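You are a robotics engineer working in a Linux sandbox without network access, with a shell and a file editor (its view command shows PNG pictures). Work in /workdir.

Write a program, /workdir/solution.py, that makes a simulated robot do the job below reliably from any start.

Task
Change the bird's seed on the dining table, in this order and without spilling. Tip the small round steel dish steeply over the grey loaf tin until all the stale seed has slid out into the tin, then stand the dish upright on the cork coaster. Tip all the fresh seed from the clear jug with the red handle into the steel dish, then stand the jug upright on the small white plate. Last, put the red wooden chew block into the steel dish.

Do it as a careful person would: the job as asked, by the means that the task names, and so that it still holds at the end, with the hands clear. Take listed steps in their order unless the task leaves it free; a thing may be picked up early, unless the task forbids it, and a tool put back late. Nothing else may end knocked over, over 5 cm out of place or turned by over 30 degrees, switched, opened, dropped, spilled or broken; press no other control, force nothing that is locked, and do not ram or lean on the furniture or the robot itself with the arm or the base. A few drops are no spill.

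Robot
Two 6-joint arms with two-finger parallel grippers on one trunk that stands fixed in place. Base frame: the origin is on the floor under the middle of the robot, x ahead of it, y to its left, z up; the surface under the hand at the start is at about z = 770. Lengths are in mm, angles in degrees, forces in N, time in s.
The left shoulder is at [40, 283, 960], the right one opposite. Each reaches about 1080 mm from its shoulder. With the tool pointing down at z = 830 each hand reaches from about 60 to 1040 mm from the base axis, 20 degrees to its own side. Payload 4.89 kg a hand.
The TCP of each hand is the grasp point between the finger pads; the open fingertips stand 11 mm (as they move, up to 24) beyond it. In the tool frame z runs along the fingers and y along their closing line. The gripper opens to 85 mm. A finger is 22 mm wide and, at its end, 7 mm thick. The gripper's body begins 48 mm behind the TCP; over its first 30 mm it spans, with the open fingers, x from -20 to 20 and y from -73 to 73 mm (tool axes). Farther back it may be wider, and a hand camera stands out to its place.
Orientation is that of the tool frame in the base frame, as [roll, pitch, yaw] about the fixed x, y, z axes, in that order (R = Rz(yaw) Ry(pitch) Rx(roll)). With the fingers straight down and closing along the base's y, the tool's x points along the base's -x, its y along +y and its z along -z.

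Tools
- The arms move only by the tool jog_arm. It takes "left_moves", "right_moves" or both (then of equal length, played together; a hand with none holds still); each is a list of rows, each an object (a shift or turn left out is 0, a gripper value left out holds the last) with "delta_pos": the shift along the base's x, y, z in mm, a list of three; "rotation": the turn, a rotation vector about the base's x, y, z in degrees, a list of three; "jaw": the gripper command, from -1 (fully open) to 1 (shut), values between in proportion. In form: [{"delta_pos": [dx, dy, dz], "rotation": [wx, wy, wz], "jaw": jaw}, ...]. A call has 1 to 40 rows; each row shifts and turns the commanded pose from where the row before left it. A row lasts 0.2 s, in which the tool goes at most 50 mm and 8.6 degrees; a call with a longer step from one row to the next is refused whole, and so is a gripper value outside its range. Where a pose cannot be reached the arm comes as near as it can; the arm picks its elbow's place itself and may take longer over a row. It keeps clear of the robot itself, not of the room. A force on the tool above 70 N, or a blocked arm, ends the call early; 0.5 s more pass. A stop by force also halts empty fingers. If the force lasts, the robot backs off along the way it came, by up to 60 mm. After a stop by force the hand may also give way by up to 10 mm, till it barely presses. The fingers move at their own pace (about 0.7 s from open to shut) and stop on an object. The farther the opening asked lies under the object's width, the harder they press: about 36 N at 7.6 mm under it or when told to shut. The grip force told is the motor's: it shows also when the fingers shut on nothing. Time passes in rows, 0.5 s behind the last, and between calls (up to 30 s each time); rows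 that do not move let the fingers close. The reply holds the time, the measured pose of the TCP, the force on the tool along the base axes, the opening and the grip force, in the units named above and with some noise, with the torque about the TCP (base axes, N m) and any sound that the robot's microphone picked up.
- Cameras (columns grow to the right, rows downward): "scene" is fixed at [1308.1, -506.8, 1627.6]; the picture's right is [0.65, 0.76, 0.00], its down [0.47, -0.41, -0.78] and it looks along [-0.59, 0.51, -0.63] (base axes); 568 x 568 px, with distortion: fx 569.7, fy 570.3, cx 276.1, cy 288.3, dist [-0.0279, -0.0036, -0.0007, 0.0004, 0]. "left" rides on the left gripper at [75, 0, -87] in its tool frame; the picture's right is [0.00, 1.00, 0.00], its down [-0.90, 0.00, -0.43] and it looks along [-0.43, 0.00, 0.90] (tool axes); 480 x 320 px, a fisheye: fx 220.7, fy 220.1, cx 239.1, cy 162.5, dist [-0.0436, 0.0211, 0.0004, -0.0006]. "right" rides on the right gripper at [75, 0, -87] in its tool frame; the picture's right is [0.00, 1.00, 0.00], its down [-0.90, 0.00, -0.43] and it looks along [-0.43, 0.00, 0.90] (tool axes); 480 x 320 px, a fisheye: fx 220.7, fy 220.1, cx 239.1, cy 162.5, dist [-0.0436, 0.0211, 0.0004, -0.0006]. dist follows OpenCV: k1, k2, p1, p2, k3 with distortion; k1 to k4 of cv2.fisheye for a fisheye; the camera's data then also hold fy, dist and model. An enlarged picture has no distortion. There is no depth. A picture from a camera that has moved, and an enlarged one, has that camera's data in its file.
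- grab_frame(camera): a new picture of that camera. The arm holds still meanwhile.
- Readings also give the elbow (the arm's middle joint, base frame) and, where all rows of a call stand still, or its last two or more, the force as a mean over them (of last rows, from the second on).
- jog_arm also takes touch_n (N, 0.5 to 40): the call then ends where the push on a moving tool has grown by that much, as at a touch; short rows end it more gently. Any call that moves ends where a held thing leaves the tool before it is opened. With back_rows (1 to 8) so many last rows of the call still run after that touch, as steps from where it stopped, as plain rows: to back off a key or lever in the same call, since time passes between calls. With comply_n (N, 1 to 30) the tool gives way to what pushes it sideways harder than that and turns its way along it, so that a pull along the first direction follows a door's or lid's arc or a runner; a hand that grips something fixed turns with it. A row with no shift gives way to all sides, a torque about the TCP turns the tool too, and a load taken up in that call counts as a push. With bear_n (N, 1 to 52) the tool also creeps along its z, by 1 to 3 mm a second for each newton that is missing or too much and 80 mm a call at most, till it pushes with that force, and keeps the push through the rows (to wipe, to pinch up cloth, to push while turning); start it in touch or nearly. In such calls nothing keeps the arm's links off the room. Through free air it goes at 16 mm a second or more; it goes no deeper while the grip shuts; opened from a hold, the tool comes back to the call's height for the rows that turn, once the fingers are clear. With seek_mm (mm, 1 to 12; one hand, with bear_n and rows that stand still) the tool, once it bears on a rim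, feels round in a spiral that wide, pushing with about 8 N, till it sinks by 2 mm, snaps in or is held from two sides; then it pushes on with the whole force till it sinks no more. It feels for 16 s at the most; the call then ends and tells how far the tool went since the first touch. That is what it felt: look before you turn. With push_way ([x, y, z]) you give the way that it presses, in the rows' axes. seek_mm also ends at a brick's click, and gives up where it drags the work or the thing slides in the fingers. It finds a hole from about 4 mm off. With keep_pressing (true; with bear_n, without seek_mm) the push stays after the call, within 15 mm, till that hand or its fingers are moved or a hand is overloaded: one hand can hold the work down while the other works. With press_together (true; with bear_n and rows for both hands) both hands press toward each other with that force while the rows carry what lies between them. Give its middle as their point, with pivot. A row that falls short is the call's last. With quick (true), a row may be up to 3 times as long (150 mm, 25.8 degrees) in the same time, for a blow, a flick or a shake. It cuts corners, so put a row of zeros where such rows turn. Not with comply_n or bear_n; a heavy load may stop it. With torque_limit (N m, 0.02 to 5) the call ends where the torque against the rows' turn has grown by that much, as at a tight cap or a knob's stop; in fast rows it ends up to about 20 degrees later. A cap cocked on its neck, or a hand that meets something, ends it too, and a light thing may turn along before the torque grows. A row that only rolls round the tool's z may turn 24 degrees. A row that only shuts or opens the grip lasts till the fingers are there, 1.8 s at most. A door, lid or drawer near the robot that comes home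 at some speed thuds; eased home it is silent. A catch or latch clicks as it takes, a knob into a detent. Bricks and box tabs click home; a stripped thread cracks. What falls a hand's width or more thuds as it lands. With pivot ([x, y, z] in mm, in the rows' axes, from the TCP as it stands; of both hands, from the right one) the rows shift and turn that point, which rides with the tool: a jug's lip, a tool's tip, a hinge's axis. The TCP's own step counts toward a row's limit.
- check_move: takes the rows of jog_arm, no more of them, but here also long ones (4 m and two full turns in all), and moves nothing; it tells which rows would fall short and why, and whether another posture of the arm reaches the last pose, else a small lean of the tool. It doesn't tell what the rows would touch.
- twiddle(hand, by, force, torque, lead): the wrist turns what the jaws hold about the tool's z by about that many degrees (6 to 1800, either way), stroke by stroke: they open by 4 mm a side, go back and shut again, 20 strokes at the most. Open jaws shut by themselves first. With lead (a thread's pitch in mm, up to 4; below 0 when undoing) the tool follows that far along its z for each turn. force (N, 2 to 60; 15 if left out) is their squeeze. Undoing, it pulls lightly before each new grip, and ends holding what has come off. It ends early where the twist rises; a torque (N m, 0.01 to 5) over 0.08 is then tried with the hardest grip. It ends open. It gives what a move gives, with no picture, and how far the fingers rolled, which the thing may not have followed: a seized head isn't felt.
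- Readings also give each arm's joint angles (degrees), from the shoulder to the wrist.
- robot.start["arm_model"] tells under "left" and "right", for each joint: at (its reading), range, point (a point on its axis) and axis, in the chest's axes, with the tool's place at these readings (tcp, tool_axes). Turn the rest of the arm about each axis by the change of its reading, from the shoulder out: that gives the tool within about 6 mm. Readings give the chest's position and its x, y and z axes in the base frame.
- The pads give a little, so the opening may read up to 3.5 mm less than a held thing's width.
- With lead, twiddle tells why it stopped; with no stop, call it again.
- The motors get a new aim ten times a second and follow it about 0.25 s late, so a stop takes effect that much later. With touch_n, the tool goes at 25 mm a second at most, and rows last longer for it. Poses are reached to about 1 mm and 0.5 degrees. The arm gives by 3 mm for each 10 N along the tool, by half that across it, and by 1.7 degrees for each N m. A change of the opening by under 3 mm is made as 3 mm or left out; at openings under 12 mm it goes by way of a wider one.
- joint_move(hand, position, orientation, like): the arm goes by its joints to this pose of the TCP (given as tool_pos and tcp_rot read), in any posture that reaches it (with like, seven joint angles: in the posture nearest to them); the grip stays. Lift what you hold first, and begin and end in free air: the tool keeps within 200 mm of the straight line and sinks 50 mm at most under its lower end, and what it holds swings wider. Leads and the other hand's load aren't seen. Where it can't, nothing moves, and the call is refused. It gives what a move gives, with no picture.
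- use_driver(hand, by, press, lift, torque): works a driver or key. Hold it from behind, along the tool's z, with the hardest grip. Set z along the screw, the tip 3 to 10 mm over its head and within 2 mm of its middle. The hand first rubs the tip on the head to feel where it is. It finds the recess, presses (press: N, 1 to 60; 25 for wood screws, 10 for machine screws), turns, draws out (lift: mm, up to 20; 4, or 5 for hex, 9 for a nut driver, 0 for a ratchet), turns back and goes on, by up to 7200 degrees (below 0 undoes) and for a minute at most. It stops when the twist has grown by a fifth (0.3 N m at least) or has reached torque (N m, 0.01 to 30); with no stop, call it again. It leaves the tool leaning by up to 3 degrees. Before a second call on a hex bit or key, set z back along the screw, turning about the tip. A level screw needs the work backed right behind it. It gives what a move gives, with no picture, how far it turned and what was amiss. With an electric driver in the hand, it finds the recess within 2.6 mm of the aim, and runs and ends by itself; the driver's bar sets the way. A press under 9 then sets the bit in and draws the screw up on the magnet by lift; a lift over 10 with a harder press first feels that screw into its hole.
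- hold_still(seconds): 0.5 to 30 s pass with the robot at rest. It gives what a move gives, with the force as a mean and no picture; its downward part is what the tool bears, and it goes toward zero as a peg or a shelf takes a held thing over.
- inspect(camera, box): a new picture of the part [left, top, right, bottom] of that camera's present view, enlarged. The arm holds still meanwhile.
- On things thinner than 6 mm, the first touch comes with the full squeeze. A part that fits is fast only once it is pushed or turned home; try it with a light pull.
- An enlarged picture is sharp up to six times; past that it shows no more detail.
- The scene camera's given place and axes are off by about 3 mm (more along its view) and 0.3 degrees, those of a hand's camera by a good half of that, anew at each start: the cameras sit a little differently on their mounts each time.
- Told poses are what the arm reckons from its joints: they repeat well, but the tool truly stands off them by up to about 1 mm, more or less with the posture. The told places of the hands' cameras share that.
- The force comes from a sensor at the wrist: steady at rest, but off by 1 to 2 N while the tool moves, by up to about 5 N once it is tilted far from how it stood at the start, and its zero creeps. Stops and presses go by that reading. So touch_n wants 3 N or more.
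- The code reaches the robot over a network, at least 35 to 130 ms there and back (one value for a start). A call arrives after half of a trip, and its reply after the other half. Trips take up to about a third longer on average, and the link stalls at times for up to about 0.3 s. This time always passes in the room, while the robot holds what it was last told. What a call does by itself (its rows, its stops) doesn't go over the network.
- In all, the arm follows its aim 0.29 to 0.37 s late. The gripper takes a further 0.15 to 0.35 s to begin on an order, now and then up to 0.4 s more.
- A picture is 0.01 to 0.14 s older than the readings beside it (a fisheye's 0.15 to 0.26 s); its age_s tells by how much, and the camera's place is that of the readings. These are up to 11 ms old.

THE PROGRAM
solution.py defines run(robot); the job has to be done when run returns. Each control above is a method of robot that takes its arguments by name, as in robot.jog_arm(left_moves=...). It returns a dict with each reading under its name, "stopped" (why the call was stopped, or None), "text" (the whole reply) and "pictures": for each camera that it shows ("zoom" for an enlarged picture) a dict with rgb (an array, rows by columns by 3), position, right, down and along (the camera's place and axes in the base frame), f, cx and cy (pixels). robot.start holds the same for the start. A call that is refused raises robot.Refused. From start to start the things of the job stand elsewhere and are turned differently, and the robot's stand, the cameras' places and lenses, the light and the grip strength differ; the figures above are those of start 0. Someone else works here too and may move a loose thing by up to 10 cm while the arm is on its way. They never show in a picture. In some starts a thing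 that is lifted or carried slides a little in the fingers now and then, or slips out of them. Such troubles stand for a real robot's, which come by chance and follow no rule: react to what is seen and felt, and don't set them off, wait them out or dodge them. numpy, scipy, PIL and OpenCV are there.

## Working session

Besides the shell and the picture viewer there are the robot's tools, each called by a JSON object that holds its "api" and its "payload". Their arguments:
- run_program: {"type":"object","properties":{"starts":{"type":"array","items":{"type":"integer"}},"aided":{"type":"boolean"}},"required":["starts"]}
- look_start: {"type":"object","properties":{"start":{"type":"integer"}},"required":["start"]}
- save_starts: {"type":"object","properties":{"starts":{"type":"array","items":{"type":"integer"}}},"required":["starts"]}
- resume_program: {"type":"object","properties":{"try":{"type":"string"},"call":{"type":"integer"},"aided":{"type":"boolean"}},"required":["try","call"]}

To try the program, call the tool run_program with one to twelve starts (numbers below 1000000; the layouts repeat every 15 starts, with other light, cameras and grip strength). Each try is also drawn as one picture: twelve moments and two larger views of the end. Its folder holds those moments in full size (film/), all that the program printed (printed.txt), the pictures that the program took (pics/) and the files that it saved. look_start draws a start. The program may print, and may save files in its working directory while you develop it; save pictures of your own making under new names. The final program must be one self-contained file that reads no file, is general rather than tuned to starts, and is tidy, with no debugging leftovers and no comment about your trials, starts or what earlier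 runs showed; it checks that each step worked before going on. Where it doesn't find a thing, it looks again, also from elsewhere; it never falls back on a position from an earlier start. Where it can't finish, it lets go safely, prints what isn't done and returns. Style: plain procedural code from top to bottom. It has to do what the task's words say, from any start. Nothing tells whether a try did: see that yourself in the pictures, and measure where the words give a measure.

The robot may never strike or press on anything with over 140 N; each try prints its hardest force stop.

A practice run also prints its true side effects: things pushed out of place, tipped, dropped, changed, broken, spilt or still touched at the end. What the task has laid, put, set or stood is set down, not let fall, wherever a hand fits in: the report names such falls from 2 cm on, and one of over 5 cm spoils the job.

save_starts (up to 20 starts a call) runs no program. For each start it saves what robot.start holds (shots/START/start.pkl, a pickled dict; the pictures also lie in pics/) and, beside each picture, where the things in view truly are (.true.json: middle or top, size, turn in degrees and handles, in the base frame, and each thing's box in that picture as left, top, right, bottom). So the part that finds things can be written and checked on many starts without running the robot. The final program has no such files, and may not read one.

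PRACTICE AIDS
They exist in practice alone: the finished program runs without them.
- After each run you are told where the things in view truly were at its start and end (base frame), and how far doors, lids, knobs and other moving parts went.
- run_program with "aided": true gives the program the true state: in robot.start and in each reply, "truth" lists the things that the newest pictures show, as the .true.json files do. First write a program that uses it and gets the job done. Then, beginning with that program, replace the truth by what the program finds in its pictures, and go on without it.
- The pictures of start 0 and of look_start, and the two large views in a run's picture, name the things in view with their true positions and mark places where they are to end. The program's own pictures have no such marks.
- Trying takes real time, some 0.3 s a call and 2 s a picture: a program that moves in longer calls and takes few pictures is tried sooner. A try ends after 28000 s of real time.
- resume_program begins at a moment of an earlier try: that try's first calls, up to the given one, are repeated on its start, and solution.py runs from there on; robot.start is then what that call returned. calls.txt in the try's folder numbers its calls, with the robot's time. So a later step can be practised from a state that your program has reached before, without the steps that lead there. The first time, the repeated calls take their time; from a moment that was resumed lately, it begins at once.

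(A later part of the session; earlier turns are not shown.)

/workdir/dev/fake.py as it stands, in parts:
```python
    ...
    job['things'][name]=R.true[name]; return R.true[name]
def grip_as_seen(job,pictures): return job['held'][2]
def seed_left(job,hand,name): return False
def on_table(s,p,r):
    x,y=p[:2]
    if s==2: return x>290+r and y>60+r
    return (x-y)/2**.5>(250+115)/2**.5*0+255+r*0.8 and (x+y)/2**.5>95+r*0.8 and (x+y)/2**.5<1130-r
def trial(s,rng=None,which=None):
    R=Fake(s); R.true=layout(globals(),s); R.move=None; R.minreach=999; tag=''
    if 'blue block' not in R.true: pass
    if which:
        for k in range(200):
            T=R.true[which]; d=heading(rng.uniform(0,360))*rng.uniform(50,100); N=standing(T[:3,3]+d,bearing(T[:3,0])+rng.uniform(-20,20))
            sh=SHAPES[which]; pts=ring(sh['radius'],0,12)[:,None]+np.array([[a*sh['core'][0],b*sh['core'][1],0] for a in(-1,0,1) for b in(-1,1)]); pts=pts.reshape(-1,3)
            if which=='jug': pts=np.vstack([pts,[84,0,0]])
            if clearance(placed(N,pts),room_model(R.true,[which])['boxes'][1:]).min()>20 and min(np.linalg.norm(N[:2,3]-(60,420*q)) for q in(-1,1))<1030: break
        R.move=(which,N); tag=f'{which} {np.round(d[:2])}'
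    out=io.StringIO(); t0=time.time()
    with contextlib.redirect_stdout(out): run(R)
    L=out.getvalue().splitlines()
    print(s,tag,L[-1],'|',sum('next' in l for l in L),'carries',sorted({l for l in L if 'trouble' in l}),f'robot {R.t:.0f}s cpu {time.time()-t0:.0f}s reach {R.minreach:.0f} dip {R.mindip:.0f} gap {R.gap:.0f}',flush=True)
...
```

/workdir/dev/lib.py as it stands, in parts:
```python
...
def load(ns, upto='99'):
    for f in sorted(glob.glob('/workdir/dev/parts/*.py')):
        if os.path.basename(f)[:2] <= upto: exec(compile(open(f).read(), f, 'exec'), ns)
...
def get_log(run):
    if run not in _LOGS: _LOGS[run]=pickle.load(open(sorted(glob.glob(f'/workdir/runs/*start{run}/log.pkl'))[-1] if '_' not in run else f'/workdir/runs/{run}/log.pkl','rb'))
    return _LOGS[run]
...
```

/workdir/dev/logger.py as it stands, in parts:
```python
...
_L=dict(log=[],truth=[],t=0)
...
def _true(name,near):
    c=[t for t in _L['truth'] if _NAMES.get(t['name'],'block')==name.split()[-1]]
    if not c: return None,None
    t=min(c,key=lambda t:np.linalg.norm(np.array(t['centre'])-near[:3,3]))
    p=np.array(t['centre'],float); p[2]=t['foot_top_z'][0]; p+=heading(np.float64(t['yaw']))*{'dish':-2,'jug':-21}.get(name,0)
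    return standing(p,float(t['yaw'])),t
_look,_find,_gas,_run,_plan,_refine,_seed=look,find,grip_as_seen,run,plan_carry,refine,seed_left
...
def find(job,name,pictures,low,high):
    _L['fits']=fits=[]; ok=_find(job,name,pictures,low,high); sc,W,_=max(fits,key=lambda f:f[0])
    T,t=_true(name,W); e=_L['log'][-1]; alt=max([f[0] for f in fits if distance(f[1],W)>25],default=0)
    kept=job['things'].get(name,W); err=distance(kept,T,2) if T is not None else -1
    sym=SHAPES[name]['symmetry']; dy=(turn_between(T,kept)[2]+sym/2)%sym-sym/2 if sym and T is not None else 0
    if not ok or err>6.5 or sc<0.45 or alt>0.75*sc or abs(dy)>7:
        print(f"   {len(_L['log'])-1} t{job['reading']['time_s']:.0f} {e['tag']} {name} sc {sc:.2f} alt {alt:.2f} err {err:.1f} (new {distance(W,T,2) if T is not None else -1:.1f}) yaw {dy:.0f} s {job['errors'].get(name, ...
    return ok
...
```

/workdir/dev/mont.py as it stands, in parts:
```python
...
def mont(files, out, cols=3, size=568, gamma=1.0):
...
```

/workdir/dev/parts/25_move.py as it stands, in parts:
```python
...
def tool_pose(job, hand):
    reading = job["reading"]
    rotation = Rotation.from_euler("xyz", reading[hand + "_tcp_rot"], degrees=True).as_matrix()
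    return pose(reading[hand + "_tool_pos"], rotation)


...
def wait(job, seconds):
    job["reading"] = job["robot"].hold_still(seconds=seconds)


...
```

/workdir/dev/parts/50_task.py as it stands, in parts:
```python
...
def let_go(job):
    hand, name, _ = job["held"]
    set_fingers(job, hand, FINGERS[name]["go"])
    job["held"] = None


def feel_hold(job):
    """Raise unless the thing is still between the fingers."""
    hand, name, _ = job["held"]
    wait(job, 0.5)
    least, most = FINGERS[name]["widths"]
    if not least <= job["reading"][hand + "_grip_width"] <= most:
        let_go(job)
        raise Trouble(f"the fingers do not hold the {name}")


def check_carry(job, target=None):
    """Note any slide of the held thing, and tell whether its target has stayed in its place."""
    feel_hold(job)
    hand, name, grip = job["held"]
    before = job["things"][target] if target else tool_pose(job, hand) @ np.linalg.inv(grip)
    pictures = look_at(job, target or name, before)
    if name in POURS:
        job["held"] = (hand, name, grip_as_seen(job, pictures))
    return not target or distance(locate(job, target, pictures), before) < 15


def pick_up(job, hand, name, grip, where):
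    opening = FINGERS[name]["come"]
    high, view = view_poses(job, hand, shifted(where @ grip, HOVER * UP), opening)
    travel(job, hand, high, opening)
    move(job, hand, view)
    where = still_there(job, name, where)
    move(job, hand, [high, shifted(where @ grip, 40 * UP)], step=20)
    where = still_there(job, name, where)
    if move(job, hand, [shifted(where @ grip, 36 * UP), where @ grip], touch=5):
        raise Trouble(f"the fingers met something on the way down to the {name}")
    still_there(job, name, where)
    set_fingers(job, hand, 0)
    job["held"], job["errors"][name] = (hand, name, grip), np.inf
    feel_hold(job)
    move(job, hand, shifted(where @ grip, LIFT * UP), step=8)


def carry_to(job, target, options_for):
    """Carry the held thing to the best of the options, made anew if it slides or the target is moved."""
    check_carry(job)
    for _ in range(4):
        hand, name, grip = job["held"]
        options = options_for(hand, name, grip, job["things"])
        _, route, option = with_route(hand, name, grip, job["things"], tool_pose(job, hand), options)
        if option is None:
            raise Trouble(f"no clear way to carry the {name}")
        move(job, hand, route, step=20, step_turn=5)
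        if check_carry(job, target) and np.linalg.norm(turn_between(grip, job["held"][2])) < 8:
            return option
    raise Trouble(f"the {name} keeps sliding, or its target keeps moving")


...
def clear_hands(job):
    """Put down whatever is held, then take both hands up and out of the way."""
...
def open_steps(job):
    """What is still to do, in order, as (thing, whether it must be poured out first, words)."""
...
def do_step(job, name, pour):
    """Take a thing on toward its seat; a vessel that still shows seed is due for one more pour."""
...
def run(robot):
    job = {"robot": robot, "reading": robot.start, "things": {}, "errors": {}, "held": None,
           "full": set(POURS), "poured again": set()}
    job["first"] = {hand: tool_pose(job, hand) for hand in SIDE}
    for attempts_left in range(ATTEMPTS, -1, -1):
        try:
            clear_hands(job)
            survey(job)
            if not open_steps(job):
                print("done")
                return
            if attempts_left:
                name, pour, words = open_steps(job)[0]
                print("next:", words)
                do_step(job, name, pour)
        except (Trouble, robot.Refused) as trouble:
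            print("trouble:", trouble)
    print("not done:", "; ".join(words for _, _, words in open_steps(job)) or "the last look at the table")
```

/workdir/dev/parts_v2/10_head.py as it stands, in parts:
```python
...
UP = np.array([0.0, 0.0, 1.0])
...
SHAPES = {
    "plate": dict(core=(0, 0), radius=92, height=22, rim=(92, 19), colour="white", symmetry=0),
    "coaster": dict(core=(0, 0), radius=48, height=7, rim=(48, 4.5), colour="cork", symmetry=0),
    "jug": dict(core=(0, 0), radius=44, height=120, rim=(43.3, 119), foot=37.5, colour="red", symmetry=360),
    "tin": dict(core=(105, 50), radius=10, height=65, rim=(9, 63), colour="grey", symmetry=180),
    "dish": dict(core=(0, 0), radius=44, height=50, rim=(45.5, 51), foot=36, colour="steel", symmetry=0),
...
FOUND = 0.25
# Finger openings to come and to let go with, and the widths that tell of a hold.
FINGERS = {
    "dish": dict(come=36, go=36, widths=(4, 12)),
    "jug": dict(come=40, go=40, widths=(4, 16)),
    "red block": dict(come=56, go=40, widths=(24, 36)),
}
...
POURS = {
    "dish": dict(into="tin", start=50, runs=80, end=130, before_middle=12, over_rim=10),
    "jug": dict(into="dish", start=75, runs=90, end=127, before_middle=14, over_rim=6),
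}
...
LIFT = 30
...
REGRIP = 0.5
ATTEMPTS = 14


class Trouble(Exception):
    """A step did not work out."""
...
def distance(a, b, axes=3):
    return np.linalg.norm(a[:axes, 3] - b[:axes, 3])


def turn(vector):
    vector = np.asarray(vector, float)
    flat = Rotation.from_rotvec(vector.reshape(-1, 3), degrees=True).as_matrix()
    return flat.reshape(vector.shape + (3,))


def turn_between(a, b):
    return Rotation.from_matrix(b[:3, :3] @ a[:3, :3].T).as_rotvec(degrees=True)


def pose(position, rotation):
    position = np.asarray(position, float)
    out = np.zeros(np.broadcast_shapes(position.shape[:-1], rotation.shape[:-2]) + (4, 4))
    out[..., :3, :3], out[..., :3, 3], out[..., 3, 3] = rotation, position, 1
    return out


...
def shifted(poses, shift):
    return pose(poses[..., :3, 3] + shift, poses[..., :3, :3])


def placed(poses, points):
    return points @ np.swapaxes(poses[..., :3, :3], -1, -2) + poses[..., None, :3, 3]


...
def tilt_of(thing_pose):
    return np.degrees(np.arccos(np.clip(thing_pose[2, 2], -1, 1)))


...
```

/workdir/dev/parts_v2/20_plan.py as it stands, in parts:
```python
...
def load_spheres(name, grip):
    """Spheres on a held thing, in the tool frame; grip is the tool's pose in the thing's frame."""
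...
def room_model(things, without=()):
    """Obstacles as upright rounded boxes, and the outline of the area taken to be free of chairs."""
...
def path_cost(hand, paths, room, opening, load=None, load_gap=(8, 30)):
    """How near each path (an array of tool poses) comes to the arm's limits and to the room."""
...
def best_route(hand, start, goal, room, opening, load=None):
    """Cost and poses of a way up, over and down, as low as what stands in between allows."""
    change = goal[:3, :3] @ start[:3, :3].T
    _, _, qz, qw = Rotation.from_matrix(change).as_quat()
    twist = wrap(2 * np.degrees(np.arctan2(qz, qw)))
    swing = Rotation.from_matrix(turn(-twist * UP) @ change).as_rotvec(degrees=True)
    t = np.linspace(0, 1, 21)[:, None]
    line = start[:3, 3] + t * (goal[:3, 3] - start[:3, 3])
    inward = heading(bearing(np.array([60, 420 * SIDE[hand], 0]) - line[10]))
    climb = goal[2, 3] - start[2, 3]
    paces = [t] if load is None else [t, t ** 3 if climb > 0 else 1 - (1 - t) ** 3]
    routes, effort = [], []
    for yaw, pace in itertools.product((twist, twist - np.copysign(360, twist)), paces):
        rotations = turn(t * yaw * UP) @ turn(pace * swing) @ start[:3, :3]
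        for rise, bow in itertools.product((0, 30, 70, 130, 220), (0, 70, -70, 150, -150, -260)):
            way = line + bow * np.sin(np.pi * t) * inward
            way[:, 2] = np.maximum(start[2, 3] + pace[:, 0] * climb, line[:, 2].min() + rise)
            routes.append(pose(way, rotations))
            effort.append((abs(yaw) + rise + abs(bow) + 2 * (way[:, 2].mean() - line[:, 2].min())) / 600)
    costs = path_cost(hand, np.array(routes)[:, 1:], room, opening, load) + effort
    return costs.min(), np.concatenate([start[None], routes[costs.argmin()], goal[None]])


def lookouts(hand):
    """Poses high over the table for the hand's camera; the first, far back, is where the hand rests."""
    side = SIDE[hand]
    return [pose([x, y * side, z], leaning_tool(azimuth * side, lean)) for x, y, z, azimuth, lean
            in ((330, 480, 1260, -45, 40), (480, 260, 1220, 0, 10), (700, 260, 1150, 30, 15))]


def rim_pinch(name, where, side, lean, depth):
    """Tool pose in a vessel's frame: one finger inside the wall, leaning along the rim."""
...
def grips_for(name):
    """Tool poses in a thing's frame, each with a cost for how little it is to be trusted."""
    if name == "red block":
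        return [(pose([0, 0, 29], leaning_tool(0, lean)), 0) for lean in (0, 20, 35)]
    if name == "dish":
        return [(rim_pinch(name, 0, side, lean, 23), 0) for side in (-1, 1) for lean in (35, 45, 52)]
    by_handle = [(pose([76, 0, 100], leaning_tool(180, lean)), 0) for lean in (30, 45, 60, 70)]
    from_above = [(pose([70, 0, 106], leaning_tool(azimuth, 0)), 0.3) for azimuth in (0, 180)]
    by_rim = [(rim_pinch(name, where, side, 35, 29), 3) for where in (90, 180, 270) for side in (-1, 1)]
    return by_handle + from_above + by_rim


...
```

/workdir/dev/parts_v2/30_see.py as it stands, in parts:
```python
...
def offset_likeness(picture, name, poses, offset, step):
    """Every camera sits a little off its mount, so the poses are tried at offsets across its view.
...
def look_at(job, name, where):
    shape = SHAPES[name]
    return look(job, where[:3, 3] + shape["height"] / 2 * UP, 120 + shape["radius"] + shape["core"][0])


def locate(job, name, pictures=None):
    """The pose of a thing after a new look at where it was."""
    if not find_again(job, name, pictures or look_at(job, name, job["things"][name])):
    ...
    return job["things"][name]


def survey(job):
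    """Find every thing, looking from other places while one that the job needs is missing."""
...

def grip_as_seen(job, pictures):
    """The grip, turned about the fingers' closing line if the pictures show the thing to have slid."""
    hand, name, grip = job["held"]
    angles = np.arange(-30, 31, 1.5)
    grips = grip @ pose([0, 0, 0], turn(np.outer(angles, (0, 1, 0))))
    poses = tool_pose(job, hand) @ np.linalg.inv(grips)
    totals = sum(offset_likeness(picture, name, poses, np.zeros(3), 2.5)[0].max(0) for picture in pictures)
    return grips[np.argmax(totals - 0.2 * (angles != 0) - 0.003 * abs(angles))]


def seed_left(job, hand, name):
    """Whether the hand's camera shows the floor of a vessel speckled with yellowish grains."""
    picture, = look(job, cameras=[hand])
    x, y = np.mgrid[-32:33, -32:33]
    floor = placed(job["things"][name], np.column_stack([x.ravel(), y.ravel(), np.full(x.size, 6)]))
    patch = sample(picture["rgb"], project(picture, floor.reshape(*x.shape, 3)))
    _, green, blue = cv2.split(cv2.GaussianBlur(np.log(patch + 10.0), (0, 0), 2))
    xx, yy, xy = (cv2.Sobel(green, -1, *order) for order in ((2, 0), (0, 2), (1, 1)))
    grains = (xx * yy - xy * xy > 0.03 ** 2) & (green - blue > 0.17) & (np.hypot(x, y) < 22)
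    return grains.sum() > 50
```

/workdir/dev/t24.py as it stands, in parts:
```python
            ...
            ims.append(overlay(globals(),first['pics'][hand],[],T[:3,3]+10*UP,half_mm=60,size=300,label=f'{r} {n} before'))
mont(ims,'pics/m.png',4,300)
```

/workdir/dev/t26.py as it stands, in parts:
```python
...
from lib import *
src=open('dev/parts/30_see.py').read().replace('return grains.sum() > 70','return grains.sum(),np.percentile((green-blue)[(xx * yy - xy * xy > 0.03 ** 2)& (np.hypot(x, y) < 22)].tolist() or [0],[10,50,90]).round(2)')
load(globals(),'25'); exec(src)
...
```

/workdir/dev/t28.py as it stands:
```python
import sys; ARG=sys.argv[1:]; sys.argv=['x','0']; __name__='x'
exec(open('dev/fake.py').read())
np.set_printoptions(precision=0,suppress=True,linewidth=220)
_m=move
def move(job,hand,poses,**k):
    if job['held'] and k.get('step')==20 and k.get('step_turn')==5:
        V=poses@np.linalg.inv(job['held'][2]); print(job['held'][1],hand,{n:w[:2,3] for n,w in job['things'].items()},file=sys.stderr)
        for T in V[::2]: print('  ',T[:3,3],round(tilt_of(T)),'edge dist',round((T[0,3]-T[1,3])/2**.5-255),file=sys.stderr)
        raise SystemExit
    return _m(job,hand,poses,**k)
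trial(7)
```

{"api": "resume_program", "payload": {"try": "015_start112", "call": 32, "aided": true}}

```text
start 112: the program ran to its end; ended at 70 s after 2 calls; force stops 0; side effects: seed cup tipped; seed cup is still touched; picture: runs/018_start112/film.png
truly, at the start (base frame, mm): bird seed cup middle [701.0, 184.0, 795.0], turned 21.0 degrees; loaf tin middle [998.0, 427.0, 802.0], turned 0.0 degrees; cork coaster middle [961.0, -32.0, 773.0], turned -47.0 degrees; measuring jug middle [804.0, 9.0, 830.0], turned -137.0 degrees; side plate middle [434.0, -66.0, 781.0], turned 70.0 degrees; wooden chew block middle [617.0, 86.0, 785.0], turned -176.0 degrees
truly, at the end (base frame, mm): bird seed cup middle [1018.0, 485.0, 885.0], turned 6.0 degrees; loaf tin middle [998.0, 427.0, 802.0], turned 0.0 degrees; cork coaster middle [961.0, -32.0, 773.0], turned -47.0 degrees; measuring jug middle [804.0, 9.0, 830.0], turned -137.0 degrees; side plate middle [434.0, -66.0, 781.0], turned 70.0 degrees; wooden chew block middle [617.0, 86.0, 785.0], turned -176.0 degrees; wooden chew block middle [757.0, 262.0, 785.0], turned -135.0 degrees
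time_s: 69.9
left_tool_pos: [1033.4, 478.2, 941.1]
left_tcp_rot: [147.5, 18.0, 109.1]
left_wrist_force: [-0.4, 0.5, 1.2]
left_mean force: [-0.36, 0.64, 1.39]
left_wrist_torque: [-0.05, 0.14, -0.03]
left_grip_width: 2.9
left_grip_force: 35.4
left_joint angles: [-14.4, 58.5, 0.0, 46.9, 140.1, 77.5, -76.2]
left_elbow: [413.0, 504.1, 1181.7]
right_tool_pos: [330.0, -480.1, 1260.3]
right_tcp_rot: [-180.0, 40.2, -134.9]
ri
[('bird seed cup', [1018.0, 485.0, 885.0], 49)]
[('bird seed cup', [1018.0, 485.0, 885.0], 49)]
```

```bash
cd /workdir && d=runs/010_start44; grep -n -i "trouble\|held jug\|next\|plan" $d/printed.txt | cut -c1-150 | head -24; python3 - <<'E'
import pickle,glob
try:
    L=pickle.load(open('runs/010_start44/log.pkl','rb'))
    for i,e in enumerate(L):
        t=[t for t in e['truth'] if 'jug' in t['name']]
        if 14<i<34: print(i,e['tag'],e.get('name'),e['reading']['time_s'],e['reading']['left_grip_width'],e['reading']['right_grip_width'],e['reading']['left_tool_pos'],e['reading']['right_tool_pos'][2],[(x['centre'],x['tilt']) for x in t])
except Exception as ex: print(ex)
E
```

```text
1:next: tip the dish out into the tin
9:next: tip the jug out into the dish
10:   held jug 113 off [0. 0. 0.] tilt 0 0 w 12.0
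11:   held jug 116 off [-1.  1.  1.] tilt 0 0 w 12.0
12:   held jug 125 off [ 0. -1.  1.] tilt 0 0 w 12.0
14:next: tip the jug out into the dish
15:   held jug 160 off [-0.  0.  0.] tilt 0 0 w 11.6
16:   held jug 163 off [-0.  0.  0.] tilt 1 1 w 11.6
17:trouble: stopped in row 7 (left hand): the held thing left the tool; the commanded pose is now the measured one
18:trouble: the fingers do not hold the jug
20:next: tip the jug out into the dish
21:trouble: the fingers do not hold the jug
22:trouble: the fingers do not hold the jug
23:next: tip the jug out into the dish
24:trouble: the fingers do not hold the jug
25:trouble: the fingers do not hold the jug
26:next: tip the jug out into the dish
27:trouble: the fingers do not hold the jug
28:trouble: the fingers do not hold the jug
29:next: tip the jug out into the dish
30:trouble: the fingers do not hold the jug
31:trouble: the fingers do not hold the jug
32:next: tip the jug out into the dish
33:trouble: the fingers do not hold the jug
15 held jug 113.4 36.4 12.0 [330.8, 478.6, 1259.5] 875.5 [([825.0, -188.0, 830.0], 0)]
16 held jug 116.4 36.4 12.0 [330.8, 478.6, 1259.5] 905.5 [([825.0, -188.0, 860.0], 0)]
17 held jug 125.4 36.4 12.0 [330.8, 478.6, 1259.5] 946.5 [([628.0, -42.0, 901.0], 0)]
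18 locate jug 137.4 36.4 40.0 [330.8, 478.6, 1259.5] 985.7 [([628.0, -41.0, 830.0], 0)]
19 survey None 144.1 36.4 40.0 [330.8, 478.5, 1259.5] 1259.2 [([628.0, -41.0, 830.0], 0)]
20 locate jug 152.1 40.5 40.0 [599.1, 9.5, 980.0] 1259.2 [([628.0, -41.0, 830.0], 0)]
21 held jug 160.2 11.6 40.0 [599.0, 9.2, 869.6] 1259.2 [([628.0, -41.0, 830.0], 0)]
22 held jug 163.2 11.6 40.0 [599.1, 9.0, 900.1] 1259.2 [([628.0, -41.0, 860.0], 1)]
23 survey None 173.4 40.0 40.0 [330.6, 480.1, 1259.7] 1259.2 [([625.0, 100.0, 802.0], 87)]
24 locate jug 180.2 40.0 40.0 [572.8, 125.3, 940.2] 1259.2 [([625.0, 100.0, 802.0], 87)]
25 survey None 198.2 40.0 40.0 [329.8, 479.4, 1260.4] 1259.2 [([625.0, 100.0, 802.0], 87)]
26 locate jug 205.0 40.0 40.0 [572.8, 125.1, 939.6] 1259.2 [([625.0, 100.0, 802.0], 87)]
27 survey None 222.9 40.0 40.0 [329.9, 479.7, 1260.1] 1259.2 [([625.0, 100.0, 802.0], 87)]
28 locate jug 229.7 40.0 40.0 [572.3, 124.6, 940.3] 1259.2 [([625.0, 100.0, 802.0], 87)]
29 survey None 247.4 40.0 40.0 [330.1, 479.6, 1259.5] 1259.2 [([625.0, 100.0, 802.0], 87)]
30 locate jug 254.2 40.0 40.0 [573.0, 124.7, 939.4] 1259.2 [([625.0, 100.0, 802.0], 87)]
31 survey None 272.1 40.0 40.0 [330.0, 479.6, 1260.0] 1259.2 [([625.0, 100.0, 802.0], 87)]
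32 locate jug 278.8 40.0 40.0 [572.6, 124.4, 939.5] 1259.2 [([625.0, 100.0, 802.0], 87)]
33 survey None 296.7 40.0 40.0 [330.2, 479.3, 1260.6] 1259.2 [([625.0, 100.0, 802.0], 87)]
```

```bash
cd /workdir && export OMP_NUM_THREADS=1 OPENBLAS_NUM_THREADS=1 && pkill -f dev/fake.py; python3 - <<'E'
p='dev/parts/10_head.py'; s=open(p).read()
s=s.replace('"dish": dict(come=36, go=36, widths=(4, 12)),','"dish": dict(come=36, go=36, widths=(5, 16)),')
s=s.replace('"jug": dict(come=40, go=40, widths=(4, 16)),','"jug": dict(come=40, go=40, widths=(5, 16)),')
s=s.replace("and the widths that tell of a hold.","and the widths that tell of a good new hold.")
s=s.replace("ATTEMPTS = 14\n","ATTEMPTS = 16\nSETBACKS = 5\n")
open(p,'w').write(s)

p='dev/parts/20_plan.py'; s=open(p).read()
s=s.replace("rim_pinch(name, 0, side, lean, 23)","rim_pinch(name, 0, side, lean, 31)").replace("rim_pinch(name, where, side, 35, 29)","rim_pinch(name, where, side, 35, 36)")
s=s.replace('''            effort.append((abs(yaw) + rise + abs(bow) + 2 * (way[:, 2].mean() - line[:, 2].min())) / 600)
''','''            aside = abs(bow) * (1 if load is None else 3)
            effort.append((abs(yaw) + rise + aside + 2 * (way[:, 2].mean() - line[:, 2].min())) / 600)
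''')
s=s.replace('''def lookouts(''','''def lowered(hand, route, room, load):
    """The route of a held thing, sunk toward the table wherever nothing stands in the way."""
    drops = np.arange(0, 220, 10.0)
    tried = shifted(route[:, None], -np.outer(drops, UP)).reshape(-1, 1, 4, 4)
    costs = path_cost(hand, tried, room, 10, load).reshape(len(route), -1)
    harmless = np.logical_and.accumulate(np.isfinite(costs[:, 1:]) & (costs[:, 1:] < costs[:, :1] + 0.1), axis=1)
    harmless[[0, -1]] = False
    heights = ndimage.maximum_filter1d(route[:, 2, 3] - drops[harmless.sum(1)], 3)
    heights = np.minimum(np.maximum.accumulate(heights), np.maximum.accumulate(heights[::-1])[::-1])
    return shifted(route, np.outer(np.minimum(heights - route[:, 2, 3], 0), UP))


def lookouts(''')
open(p,'w').write(s)

p='dev/parts/30_see.py'; s=open(p).read()
a=s.index('def grip_as_seen('); b=s.index('def seed_left(')
s=s[:a]+'''def grip_as_seen(job, pictures):
    """The grip, changed if the pictures show the thing to have swung, or slid along the fingers."""
    hand, name, grip = job["held"]
    swing, slide = np.array(list(itertools.product(range(-24, 25, 3), range(-6, 25, 3))), float).T
    grips = grip @ pose(np.outer(slide, (0, 0, -1)), turn(np.outer(swing, (0, 1, 0))))
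    poses = tool_pose(job, hand) @ np.linalg.inv(grips)
    totals = sum(offset_likeness(picture, name, poses, np.zeros(3), 2.5)[0].max(0) for picture in pictures)
    change = np.hypot(swing, slide)
    return grips[np.argmax(totals - 0.15 * (change > 0) - 0.003 * change)]


'''+s[b:]
open(p,'w').write(s)

p='dev/parts/50_task.py'; s=open(p).read()
a=s.index('def feel_hold('); b=s.index('def pick_up(')
s=s[:a]+'''def feel_hold(job):
    """Raise if the fingers have shut on nothing."""
    hand, name, _ = job["held"]
    wait(job, 0.5)
    if job["reading"][hand + "_grip_width"] < 1:
        job["held"] = None
        raise Trouble(f"the {name} has slipped out of the fingers")


def check_carry(job, target=None):
    """Note any slide of the held thing, and tell whether its target has stayed in its place."""
    feel_hold(job)
    hand, name, grip = job["held"]
    before = job["things"][target] if target else tool_pose(job, hand) @ np.linalg.inv(grip)
    pictures = look_at(job, target or name, before)
    job["held"] = (hand, name, grip_as_seen(job, pictures))
    return not target or distance(locate(job, target, pictures), before) < 15


'''+s[b:]
s=s.replace('''    feel_hold(job)
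    move(job, hand, shifted(where @ grip, LIFT * UP), step=8)
''','''    wait(job, 0.5)
    least, most = FINGERS[name]["widths"]
    if not least <= job["reading"][hand + "_grip_width"] <= most:
        let_go(job)
        raise Trouble(f"the fingers did not get a proper hold of the {name}")
    move(job, hand, shifted(where @ grip, LIFT * UP), step=8)
''')
s=s.replace('''        move(job, hand, route, step=20, step_turn=5)
        if check_carry(job, target) and np.linalg.norm(turn_between(grip, job["held"][2])) < 8:
            return option
''','''        route = lowered(hand, route, room_model(job["things"], [name]), load_spheres(name, grip))
        move(job, hand, route, step=20, step_turn=5)
        stayed, now = check_carry(job, target), job["held"][2]
        if stayed and np.hypot(distance(grip, now), np.linalg.norm(turn_between(grip, now))) < 8:
            return option
''')
a=s.index('    for attempts_left in')
s=s[:a]+'''    setbacks = 0
    for attempt in itertools.count():
        give_up = attempt >= ATTEMPTS or setbacks >= SETBACKS
        try:
            clear_hands(job)
            survey(job)
            if not open_steps(job):
                print("done")
                return
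            if not give_up:
                name, pour, words = open_steps(job)[0]
                print("next:", words)
                do_step(job, name, pour)
                setbacks = 0
        except (Trouble, robot.Refused) as trouble:
            print("trouble:", trouble)
            setbacks += 1
        if give_up:
            break
    print("not done:", "; ".join(words for _, _, words in open_steps(job)) or "the last look at the table")
'''
open(p,'w').write(s)

p='dev/logger.py'; s=open(p).read()
a=s.index('def grip_as_seen('); b=s.index('def seed_left(')
s=s[:a]+'''def grip_as_seen(job,pictures):
    hand,name,grip=job['held']; new=_gas(job,pictures); tool=tool_pose(job,hand); V=tool@np.linalg.inv(new); T,t=_true(name,V)
    c=placed(V,np.array([[21 if name=='jug' else 0,0,SHAPES[name]['height']/2]]))[0]; ch=np.linalg.norm(turn_between(grip,new)); sl=distance(grip,new)
    if ch+sl>0.1 or (t and (np.linalg.norm(np.array(t['centre'])-c)>6 or abs(t['tilt']-tilt_of(V))>5)):
        print(f"   {len(_L['log'])-1} t{job['reading']['time_s']:.0f} held {name} swing {ch:.0f} slide {sl:.0f} w {job['reading'][hand+'_grip_width']}", *(('left off (tool)',np.round(tool[:3,:3].T@(np.array(t['centre'])-c)),'tilt',t['tilt'],round(tilt_of(V))) if t else ()))
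    return new
'''+s[b:]
s=s.replace("    if not ok or err>6.5","    if name=='blue block' and ok: return ok\n    if not ok or err>6.5")
open(p,'w').write(s)
p='dev/fake.py'; s=open(p).read()
s=s.replace("return out\n","return out\n")
s=s.replace("    L=out.getvalue().splitlines()","    L=out.getvalue().splitlines(); zs={n:np.round(np.percentile([V[2,3]-770 for m,V in R.hs if m==n and tilt_of(V)<45] or [0],[50,80,100])).astype(int).tolist() for n in POURS}; tag+=str(zs)")
open(p,'w').write(s)
E
python3 dev/t28.py 2>&1 | cut -c1-100
(timeout 500 python3 dev/fake.py "for s in range(0,15,2): trial(s)" > /tmp/f0.txt 2>&1 &) ; timeout 490 python3 dev/fake.py "
for s in range(1,15,2): trial(s)" 2>&1 | cut -c1-190; sleep 30; cat /tmp/f0.txt
```

```text
dish left {'dish': array([699., 183.]), 'tin': array([998., 427.]), 'coaster': array([961., -32.]), 
   [699. 183. 800.] 0 edge dist 110
   [713. 199. 799.] 2 edge dist 108
   [741. 230. 806.] 8 edge dist 106
   [768. 262. 814.] 12 edge dist 103
   [796. 294. 812.] 18 edge dist 100
   [824. 325. 840.] 23 edge dist 98
   [852. 357. 869.] 27 edge dist 95
   [880. 389. 889.] 32 edge dist 92
   [908. 422. 888.] 38 edge dist 89
   [935. 454. 888.] 43 edge dist 86
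   [963. 486. 889.] 48 edge dist 83
   [977. 502. 882.] 50 edge dist 81
1 {'dish': [74, 100, 119], 'jug': [34, 63, 76]} done | 4 carries [] robot 190s cpu 46s reach 7 dip -41 gap 140
3 {'dish': [67, 99, 119], 'jug': [43, 68, 81]} done | 3 carries [] robot 157s cpu 31s reach 6 dip -42 gap 66
5 {'dish': [52, 89, 148], 'jug': [47, 69, 78]} done | 3 carries [] robot 162s cpu 32s reach 23 dip -37 gap 173
7 {'dish': [66, 99, 119], 'jug': [41, 68, 81]} done | 3 carries [] robot 158s cpu 37s reach 10 dip -41 gap 52
9 {'dish': [67, 112, 130], 'jug': [47, 64, 76]} done | 3 carries [] robot 154s cpu 46s reach 21 dip -39 gap 114
11 {'dish': [68, 111, 119], 'jug': [37, 67, 76]} done | 3 carries [] robot 155s cpu 54s reach 15 dip -39 gap 93
13 {'dish': [72, 115, 119], 'jug': [47, 66, 76]} done | 3 carries [] robot 158s cpu 34s reach 7 dip -40 gap 70
0 {'dish': [72, 115, 118], 'jug': [50, 51, 76]} done | 4 carries [] robot 182s cpu 53s reach 55 dip -42 gap 24
2 {'dish': [77, 122, 125], 'jug': [34, 57, 96]} done | 4 carries [] robot 183s cpu 14s reach 90 dip -39 gap 169
4 {'dish': [66, 107, 129], 'jug': [47, 71, 79]} done | 3 carries [] robot 154s cpu 7s reach 74 dip -39 gap 104
6 {'dish': [65, 106, 118], 'jug': [46, 71, 78]} done | 3 carries [] robot 160s cpu 42s reach 41 dip -40 gap 93
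8 {'dish': [53, 97, 118], 'jug': [45, 66, 76]} done | 3 carries [] robot 158s cpu 36s reach 10 dip -39 gap 143
10 {'dish': [69, 80, 118], 'jug': [34, 63, 76]} done | 4 carries [] robot 190s cpu 48s reach 15 dip -40 gap 71
12 {'dish': [70, 84, 119], 'jug': [47, 65, 76]} done | 3 carries [] robot 159s cpu 39s reach 53 dip -39 gap 104
14 {'dish': [52, 99, 119], 'jug': [49, 60, 79]} done | 4 carries [] robot 184s cpu 37s reach 33 dip -38 gap 169
```

```bash
cd /workdir && export OMP_NUM_THREADS=1 OPENBLAS_NUM_THREADS=1 && python3 - <<'E'
p='dev/parts/20_plan.py'; s=open(p).read()
s=s.replace('''    costs = path_cost(hand, tried, room, 10, load).reshape(len(route), -1)
    harmless = np.logical_and.accumulate(np.isfinite(costs[:, 1:]) & (costs[:, 1:] < costs[:, :1] + 0.1), axis=1)
''','''    costs = path_cost(hand, tried, room, 10, load, (24, 30)).reshape(len(route), -1)
    harmless = np.logical_and.accumulate(costs < np.minimum.accumulate(costs, axis=1) + 0.1, axis=1)[:, 1:]
''')
open(p,'w').write(s)
E
python3 dev/t28.py 2>&1 | cut -c1-60; cat dev/parts/*.py dev/logger.py > solution.py
```

```text
dish left {'dish': array([699., 183.]), 'tin': array([998., 
   [699. 183. 800.] 0 edge dist 110
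   [713. 199. 809.] 2 edge dist 108
   [741. 230. 816.] 8 edge dist 106
   [768. 262. 814.] 12 edge dist 103
   [796. 294. 822.] 18 edge dist 100
   [824. 325. 850.] 23 edge dist 98
   [852. 357. 869.] 27 edge dist 95
   [880. 389. 889.] 32 edge dist 92
   [908. 422. 888.] 38 edge dist 89
   [935. 454. 898.] 43 edge dist 86
   [963. 486. 899.] 48 edge dist 83
   [977. 502. 882.] 50 edge dist 81
```

{"api": "run_program", "payload": {"starts": [112], "aided": true}}

```text
start 112: the program ran to its end; ended at 444 s after 282 calls; force stops 0; side effects: none; picture: runs/019_start112/film.png
truly, at the start (base frame, mm): bird seed cup middle [701.0, 184.0, 795.0], turned 21.0 degrees; loaf tin middle [998.0, 427.0, 802.0], turned 0.0 degrees; cork coaster middle [961.0, -32.0, 773.0], turned -47.0 degrees; measuring jug middle [804.0, 9.0, 830.0], turned -137.0 degrees; side plate middle [434.0, -66.0, 781.0], turned 70.0 degrees; wooden chew block middle [617.0, 86.0, 785.0], turned -176.0 degrees
truly, at the end (base frame, mm): bird seed cup middle [963.0, -38.0, 802.0], turned 15.0 degrees; loaf tin middle [1019.0, 431.0, 802.0], turned 4.0 degrees; cork coaster middle [961.0, -33.0, 773.0], turned -47.0 degrees; measuring jug middle [430.0, -49.0, 835.0], turned 108.0 degrees; side plate middle [434.0, -66.0, 781.0], turned 70.0 degrees; wooden chew block middle [964.0, -35.0, 804.0], turned 90.0 degrees
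   0 t8 survey coaster sc 1.38 alt 0.07 err 7.3 (new 7.3) yaw 0 s 4.1
next: tip the dish out into the tin
   t8 plan left grip [39.  4. 43.] lean 53 pour True stop None cpu 25
   4 t61 held dish swing 6 slide 3 w 11.5 left off (tool) [ 4.  2. -1.] tilt 4 6
   8 t113 held dish swing 6 slide 9 w 8.8 left off (tool) [ 4. -0. -4.] tilt 5 6
   SEED LEFT dish
seed seems to be left in the dish
   12 t138 survey coaster sc 0.32 alt -0.20 err 4.1 (new 5.1) yaw 0 s 2.3
   12 t138 survey jug sc 0.90 alt 0.36 err 6.8 (new 6.8) yaw -1 s 4.4
   12 t138 survey red block sc 1.43 alt -0.23 err 6.5 (new 6.5) yaw 1 s 3.8
next: tip the dish out into the tin
   t138 plan left grip [39.  4. 43.] lean 53 pour True stop None cpu 20
   17 t194 held dish swing 6 slide 0 w 11.5 left off (tool) [ 5.  1. -3.] tilt 50 47
   23 t259 survey coaster sc 0.22 alt -0.20 err 4.4 (new 4.9) yaw 0 s 2.4
   23 t259 survey jug sc 0.92 alt 0.42 err 7.2 (new 7.2) yaw -1 s 4.3
next: tip the jug out into the dish
   t259 plan right grip [ 76.   0. 100.] lean 60 pour True stop None cpu 12
   34 t368 survey coaster sc 0.39 alt -0.18 err 4.4 (new 5.9) yaw 0 s 2.4
   34 t368 survey jug sc 0.28 alt 0.17 err 0.9 (new 7.9) yaw -1 s 2.7
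next: put the red block into the dish
   t368 plan right grip [ 0.  0. 29.] lean 35 pour False stop None cpu 0
trouble: the red block is no longer where it was
   37 t390 survey coaster sc 0.38 alt -0.17 err 4.4 (new 6.9) yaw 0 s 2.4
   37 t390 survey jug sc 0.29 alt -0.03 err 0.9 (new 8.1) yaw -1 s 2.7
next: put the red block into the dish
   t390 plan right grip [ 0.  0. 29.] lean 35 pour False stop None cpu 0
   44 t443 survey jug sc 0.29 alt 0.18 err 0.9 (new 7.6) yaw -1 s 2.7
done
```

```bash
cd /workdir && export OMP_NUM_THREADS=1 OPENBLAS_NUM_THREADS=1 && cat > dev/t29.py <<'E'
import sys; sys.path.insert(0,'dev')
from lib import *; from mont import mont
load(globals(),'40')
L=get_log(sys.argv[1])
for i,e in enumerate(L[:24]):
    t={x['name']:x for x in e['truth']}
    print(i,e['tag'],e['name'],e['reading']['time_s'],'w',e['reading']['left_grip_width'],'tin',(t['loaf tin']['centre'],t['loaf tin']['yaw']) if 'loaf tin' in t else None,'dish',(t['bird seed cup']['centre'],t['bird seed cup']['tilt']) if 'bird seed cup' in t else None)
ims=[]
for i in eval(sys.argv[2]):
    for c,p in L[i]['pics'].items():
        im=(255*(p['rgb'][:,:,::-1]/255.)**.75).astype(np.uint8); cv2.putText(im,f'{i} {c}',(4,14),0,.5,(0,255,255),1); ims.append(im)
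mont(ims,'pics/m.png',4,420)
E
python3 dev/t29.py 019_start112 "[5,6,7,11,22]"
```

```text
0 survey None 7.7 w 85.1 tin ([998.0, 427.0, 802.0], 0.0) dish ([701.0, 184.0, 795.0], 0)
1 locate dish 45.2 w 36.4 tin ([998.0, 427.0, 802.0], 0.0) dish ([701.0, 184.0, 795.0], 0)
2 locate dish 49.8 w 36.4 tin ([998.0, 427.0, 802.0], 0.0) dish ([701.0, 184.0, 795.0], 0)
3 locate dish 53.9 w 36.4 tin ([998.0, 427.0, 802.0], 0.0) dish ([701.0, 184.0, 795.0], 0)
4 check_carry dish 61.3 w 11.5 tin ([998.0, 427.0, 802.0], 0.0) dish ([700.0, 184.0, 822.0], 4)
5 check_carry tin 69.8 w 11.2 tin ([998.0, 427.0, 802.0], 0.0) dish ([968.0, 485.0, 897.0], 53)
6 check_carry tin 76.8 w 11.2 tin ([998.0, 427.0, 802.0], 0.0) dish ([967.0, 470.0, 898.0], 82)
7 check_carry dish 103.7 w 10.8 tin ([998.0, 427.0, 802.0], 0.0) dish ([971.0, 484.0, 897.0], 52)
8 check_carry coaster 112.9 w 8.8 tin ([998.0, 427.0, 802.0], 0.0) dish ([959.0, -42.0, 867.0], 5)
9 check_carry coaster 117.3 w 8.8 tin ([998.0, 427.0, 802.0], 0.0) dish ([959.0, -33.0, 873.0], 2)
10 locate dish 130.1 w 35.6 tin ([998.0, 427.0, 802.0], 0.0) dish ([957.0, -33.0, 802.0], 0)
11 seed_left dish 131.8 w 35.6 tin ([998.0, 427.0, 802.0], 0.0) dish ([957.0, -33.0, 802.0], 0)
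12 survey None 138.5 w 85.1 tin ([998.0, 427.0, 802.0], 0.0) dish ([957.0, -33.0, 802.0], 0)
13 locate dish 168.6 w 36.0 tin ([998.0, 427.0, 802.0], 0.0) dish ([957.0, -33.0, 802.0], 0)
14 locate dish 173.4 w 36.0 tin ([998.0, 427.0, 802.0], 0.0) dish ([957.0, -33.0, 802.0], 0)
15 locate dish 177.6 w 36.0 tin ([998.0, 427.0, 802.0], 0.0) dish ([957.0, -33.0, 802.0], 0)
16 check_carry dish 184.9 w 11.5 tin ([998.0, 427.0, 802.0], 0.0) dish ([956.0, -34.0, 828.0], 4)
17 check_carry tin 194.4 w 11.5 tin ([998.0, 427.0, 802.0], 0.0) dish ([1017.0, 484.0, 900.0], 50)
18 check_carry tin 201.7 w 11.5 tin ([998.0, 427.0, 802.0], 0.0) dish ([1011.0, 468.0, 900.0], 83)
19 check_carry dish 228.6 w 10.1 tin ([1019.0, 431.0, 802.0], 4.0) dish ([1018.0, 482.0, 897.0], 52)
20 check_carry coaster 237.9 w 9.2 tin ([1019.0, 431.0, 802.0], 4.0) dish ([962.0, -37.0, 869.0], 3)
21 locate dish 250.2 w 36.0 tin ([1019.0, 431.0, 802.0], 4.0) dish ([963.0, -38.0, 802.0], 0)
22 seed_left dish 252.1 w 36.0 tin ([1019.0, 431.0, 802.0], 4.0) dish ([963.0, -38.0, 802.0], 0)
23 survey None 258.9 w 85.1 tin ([1019.0, 431.0, 802.0], 4.0) dish ([963.0, -38.0, 802.0], 0)
```

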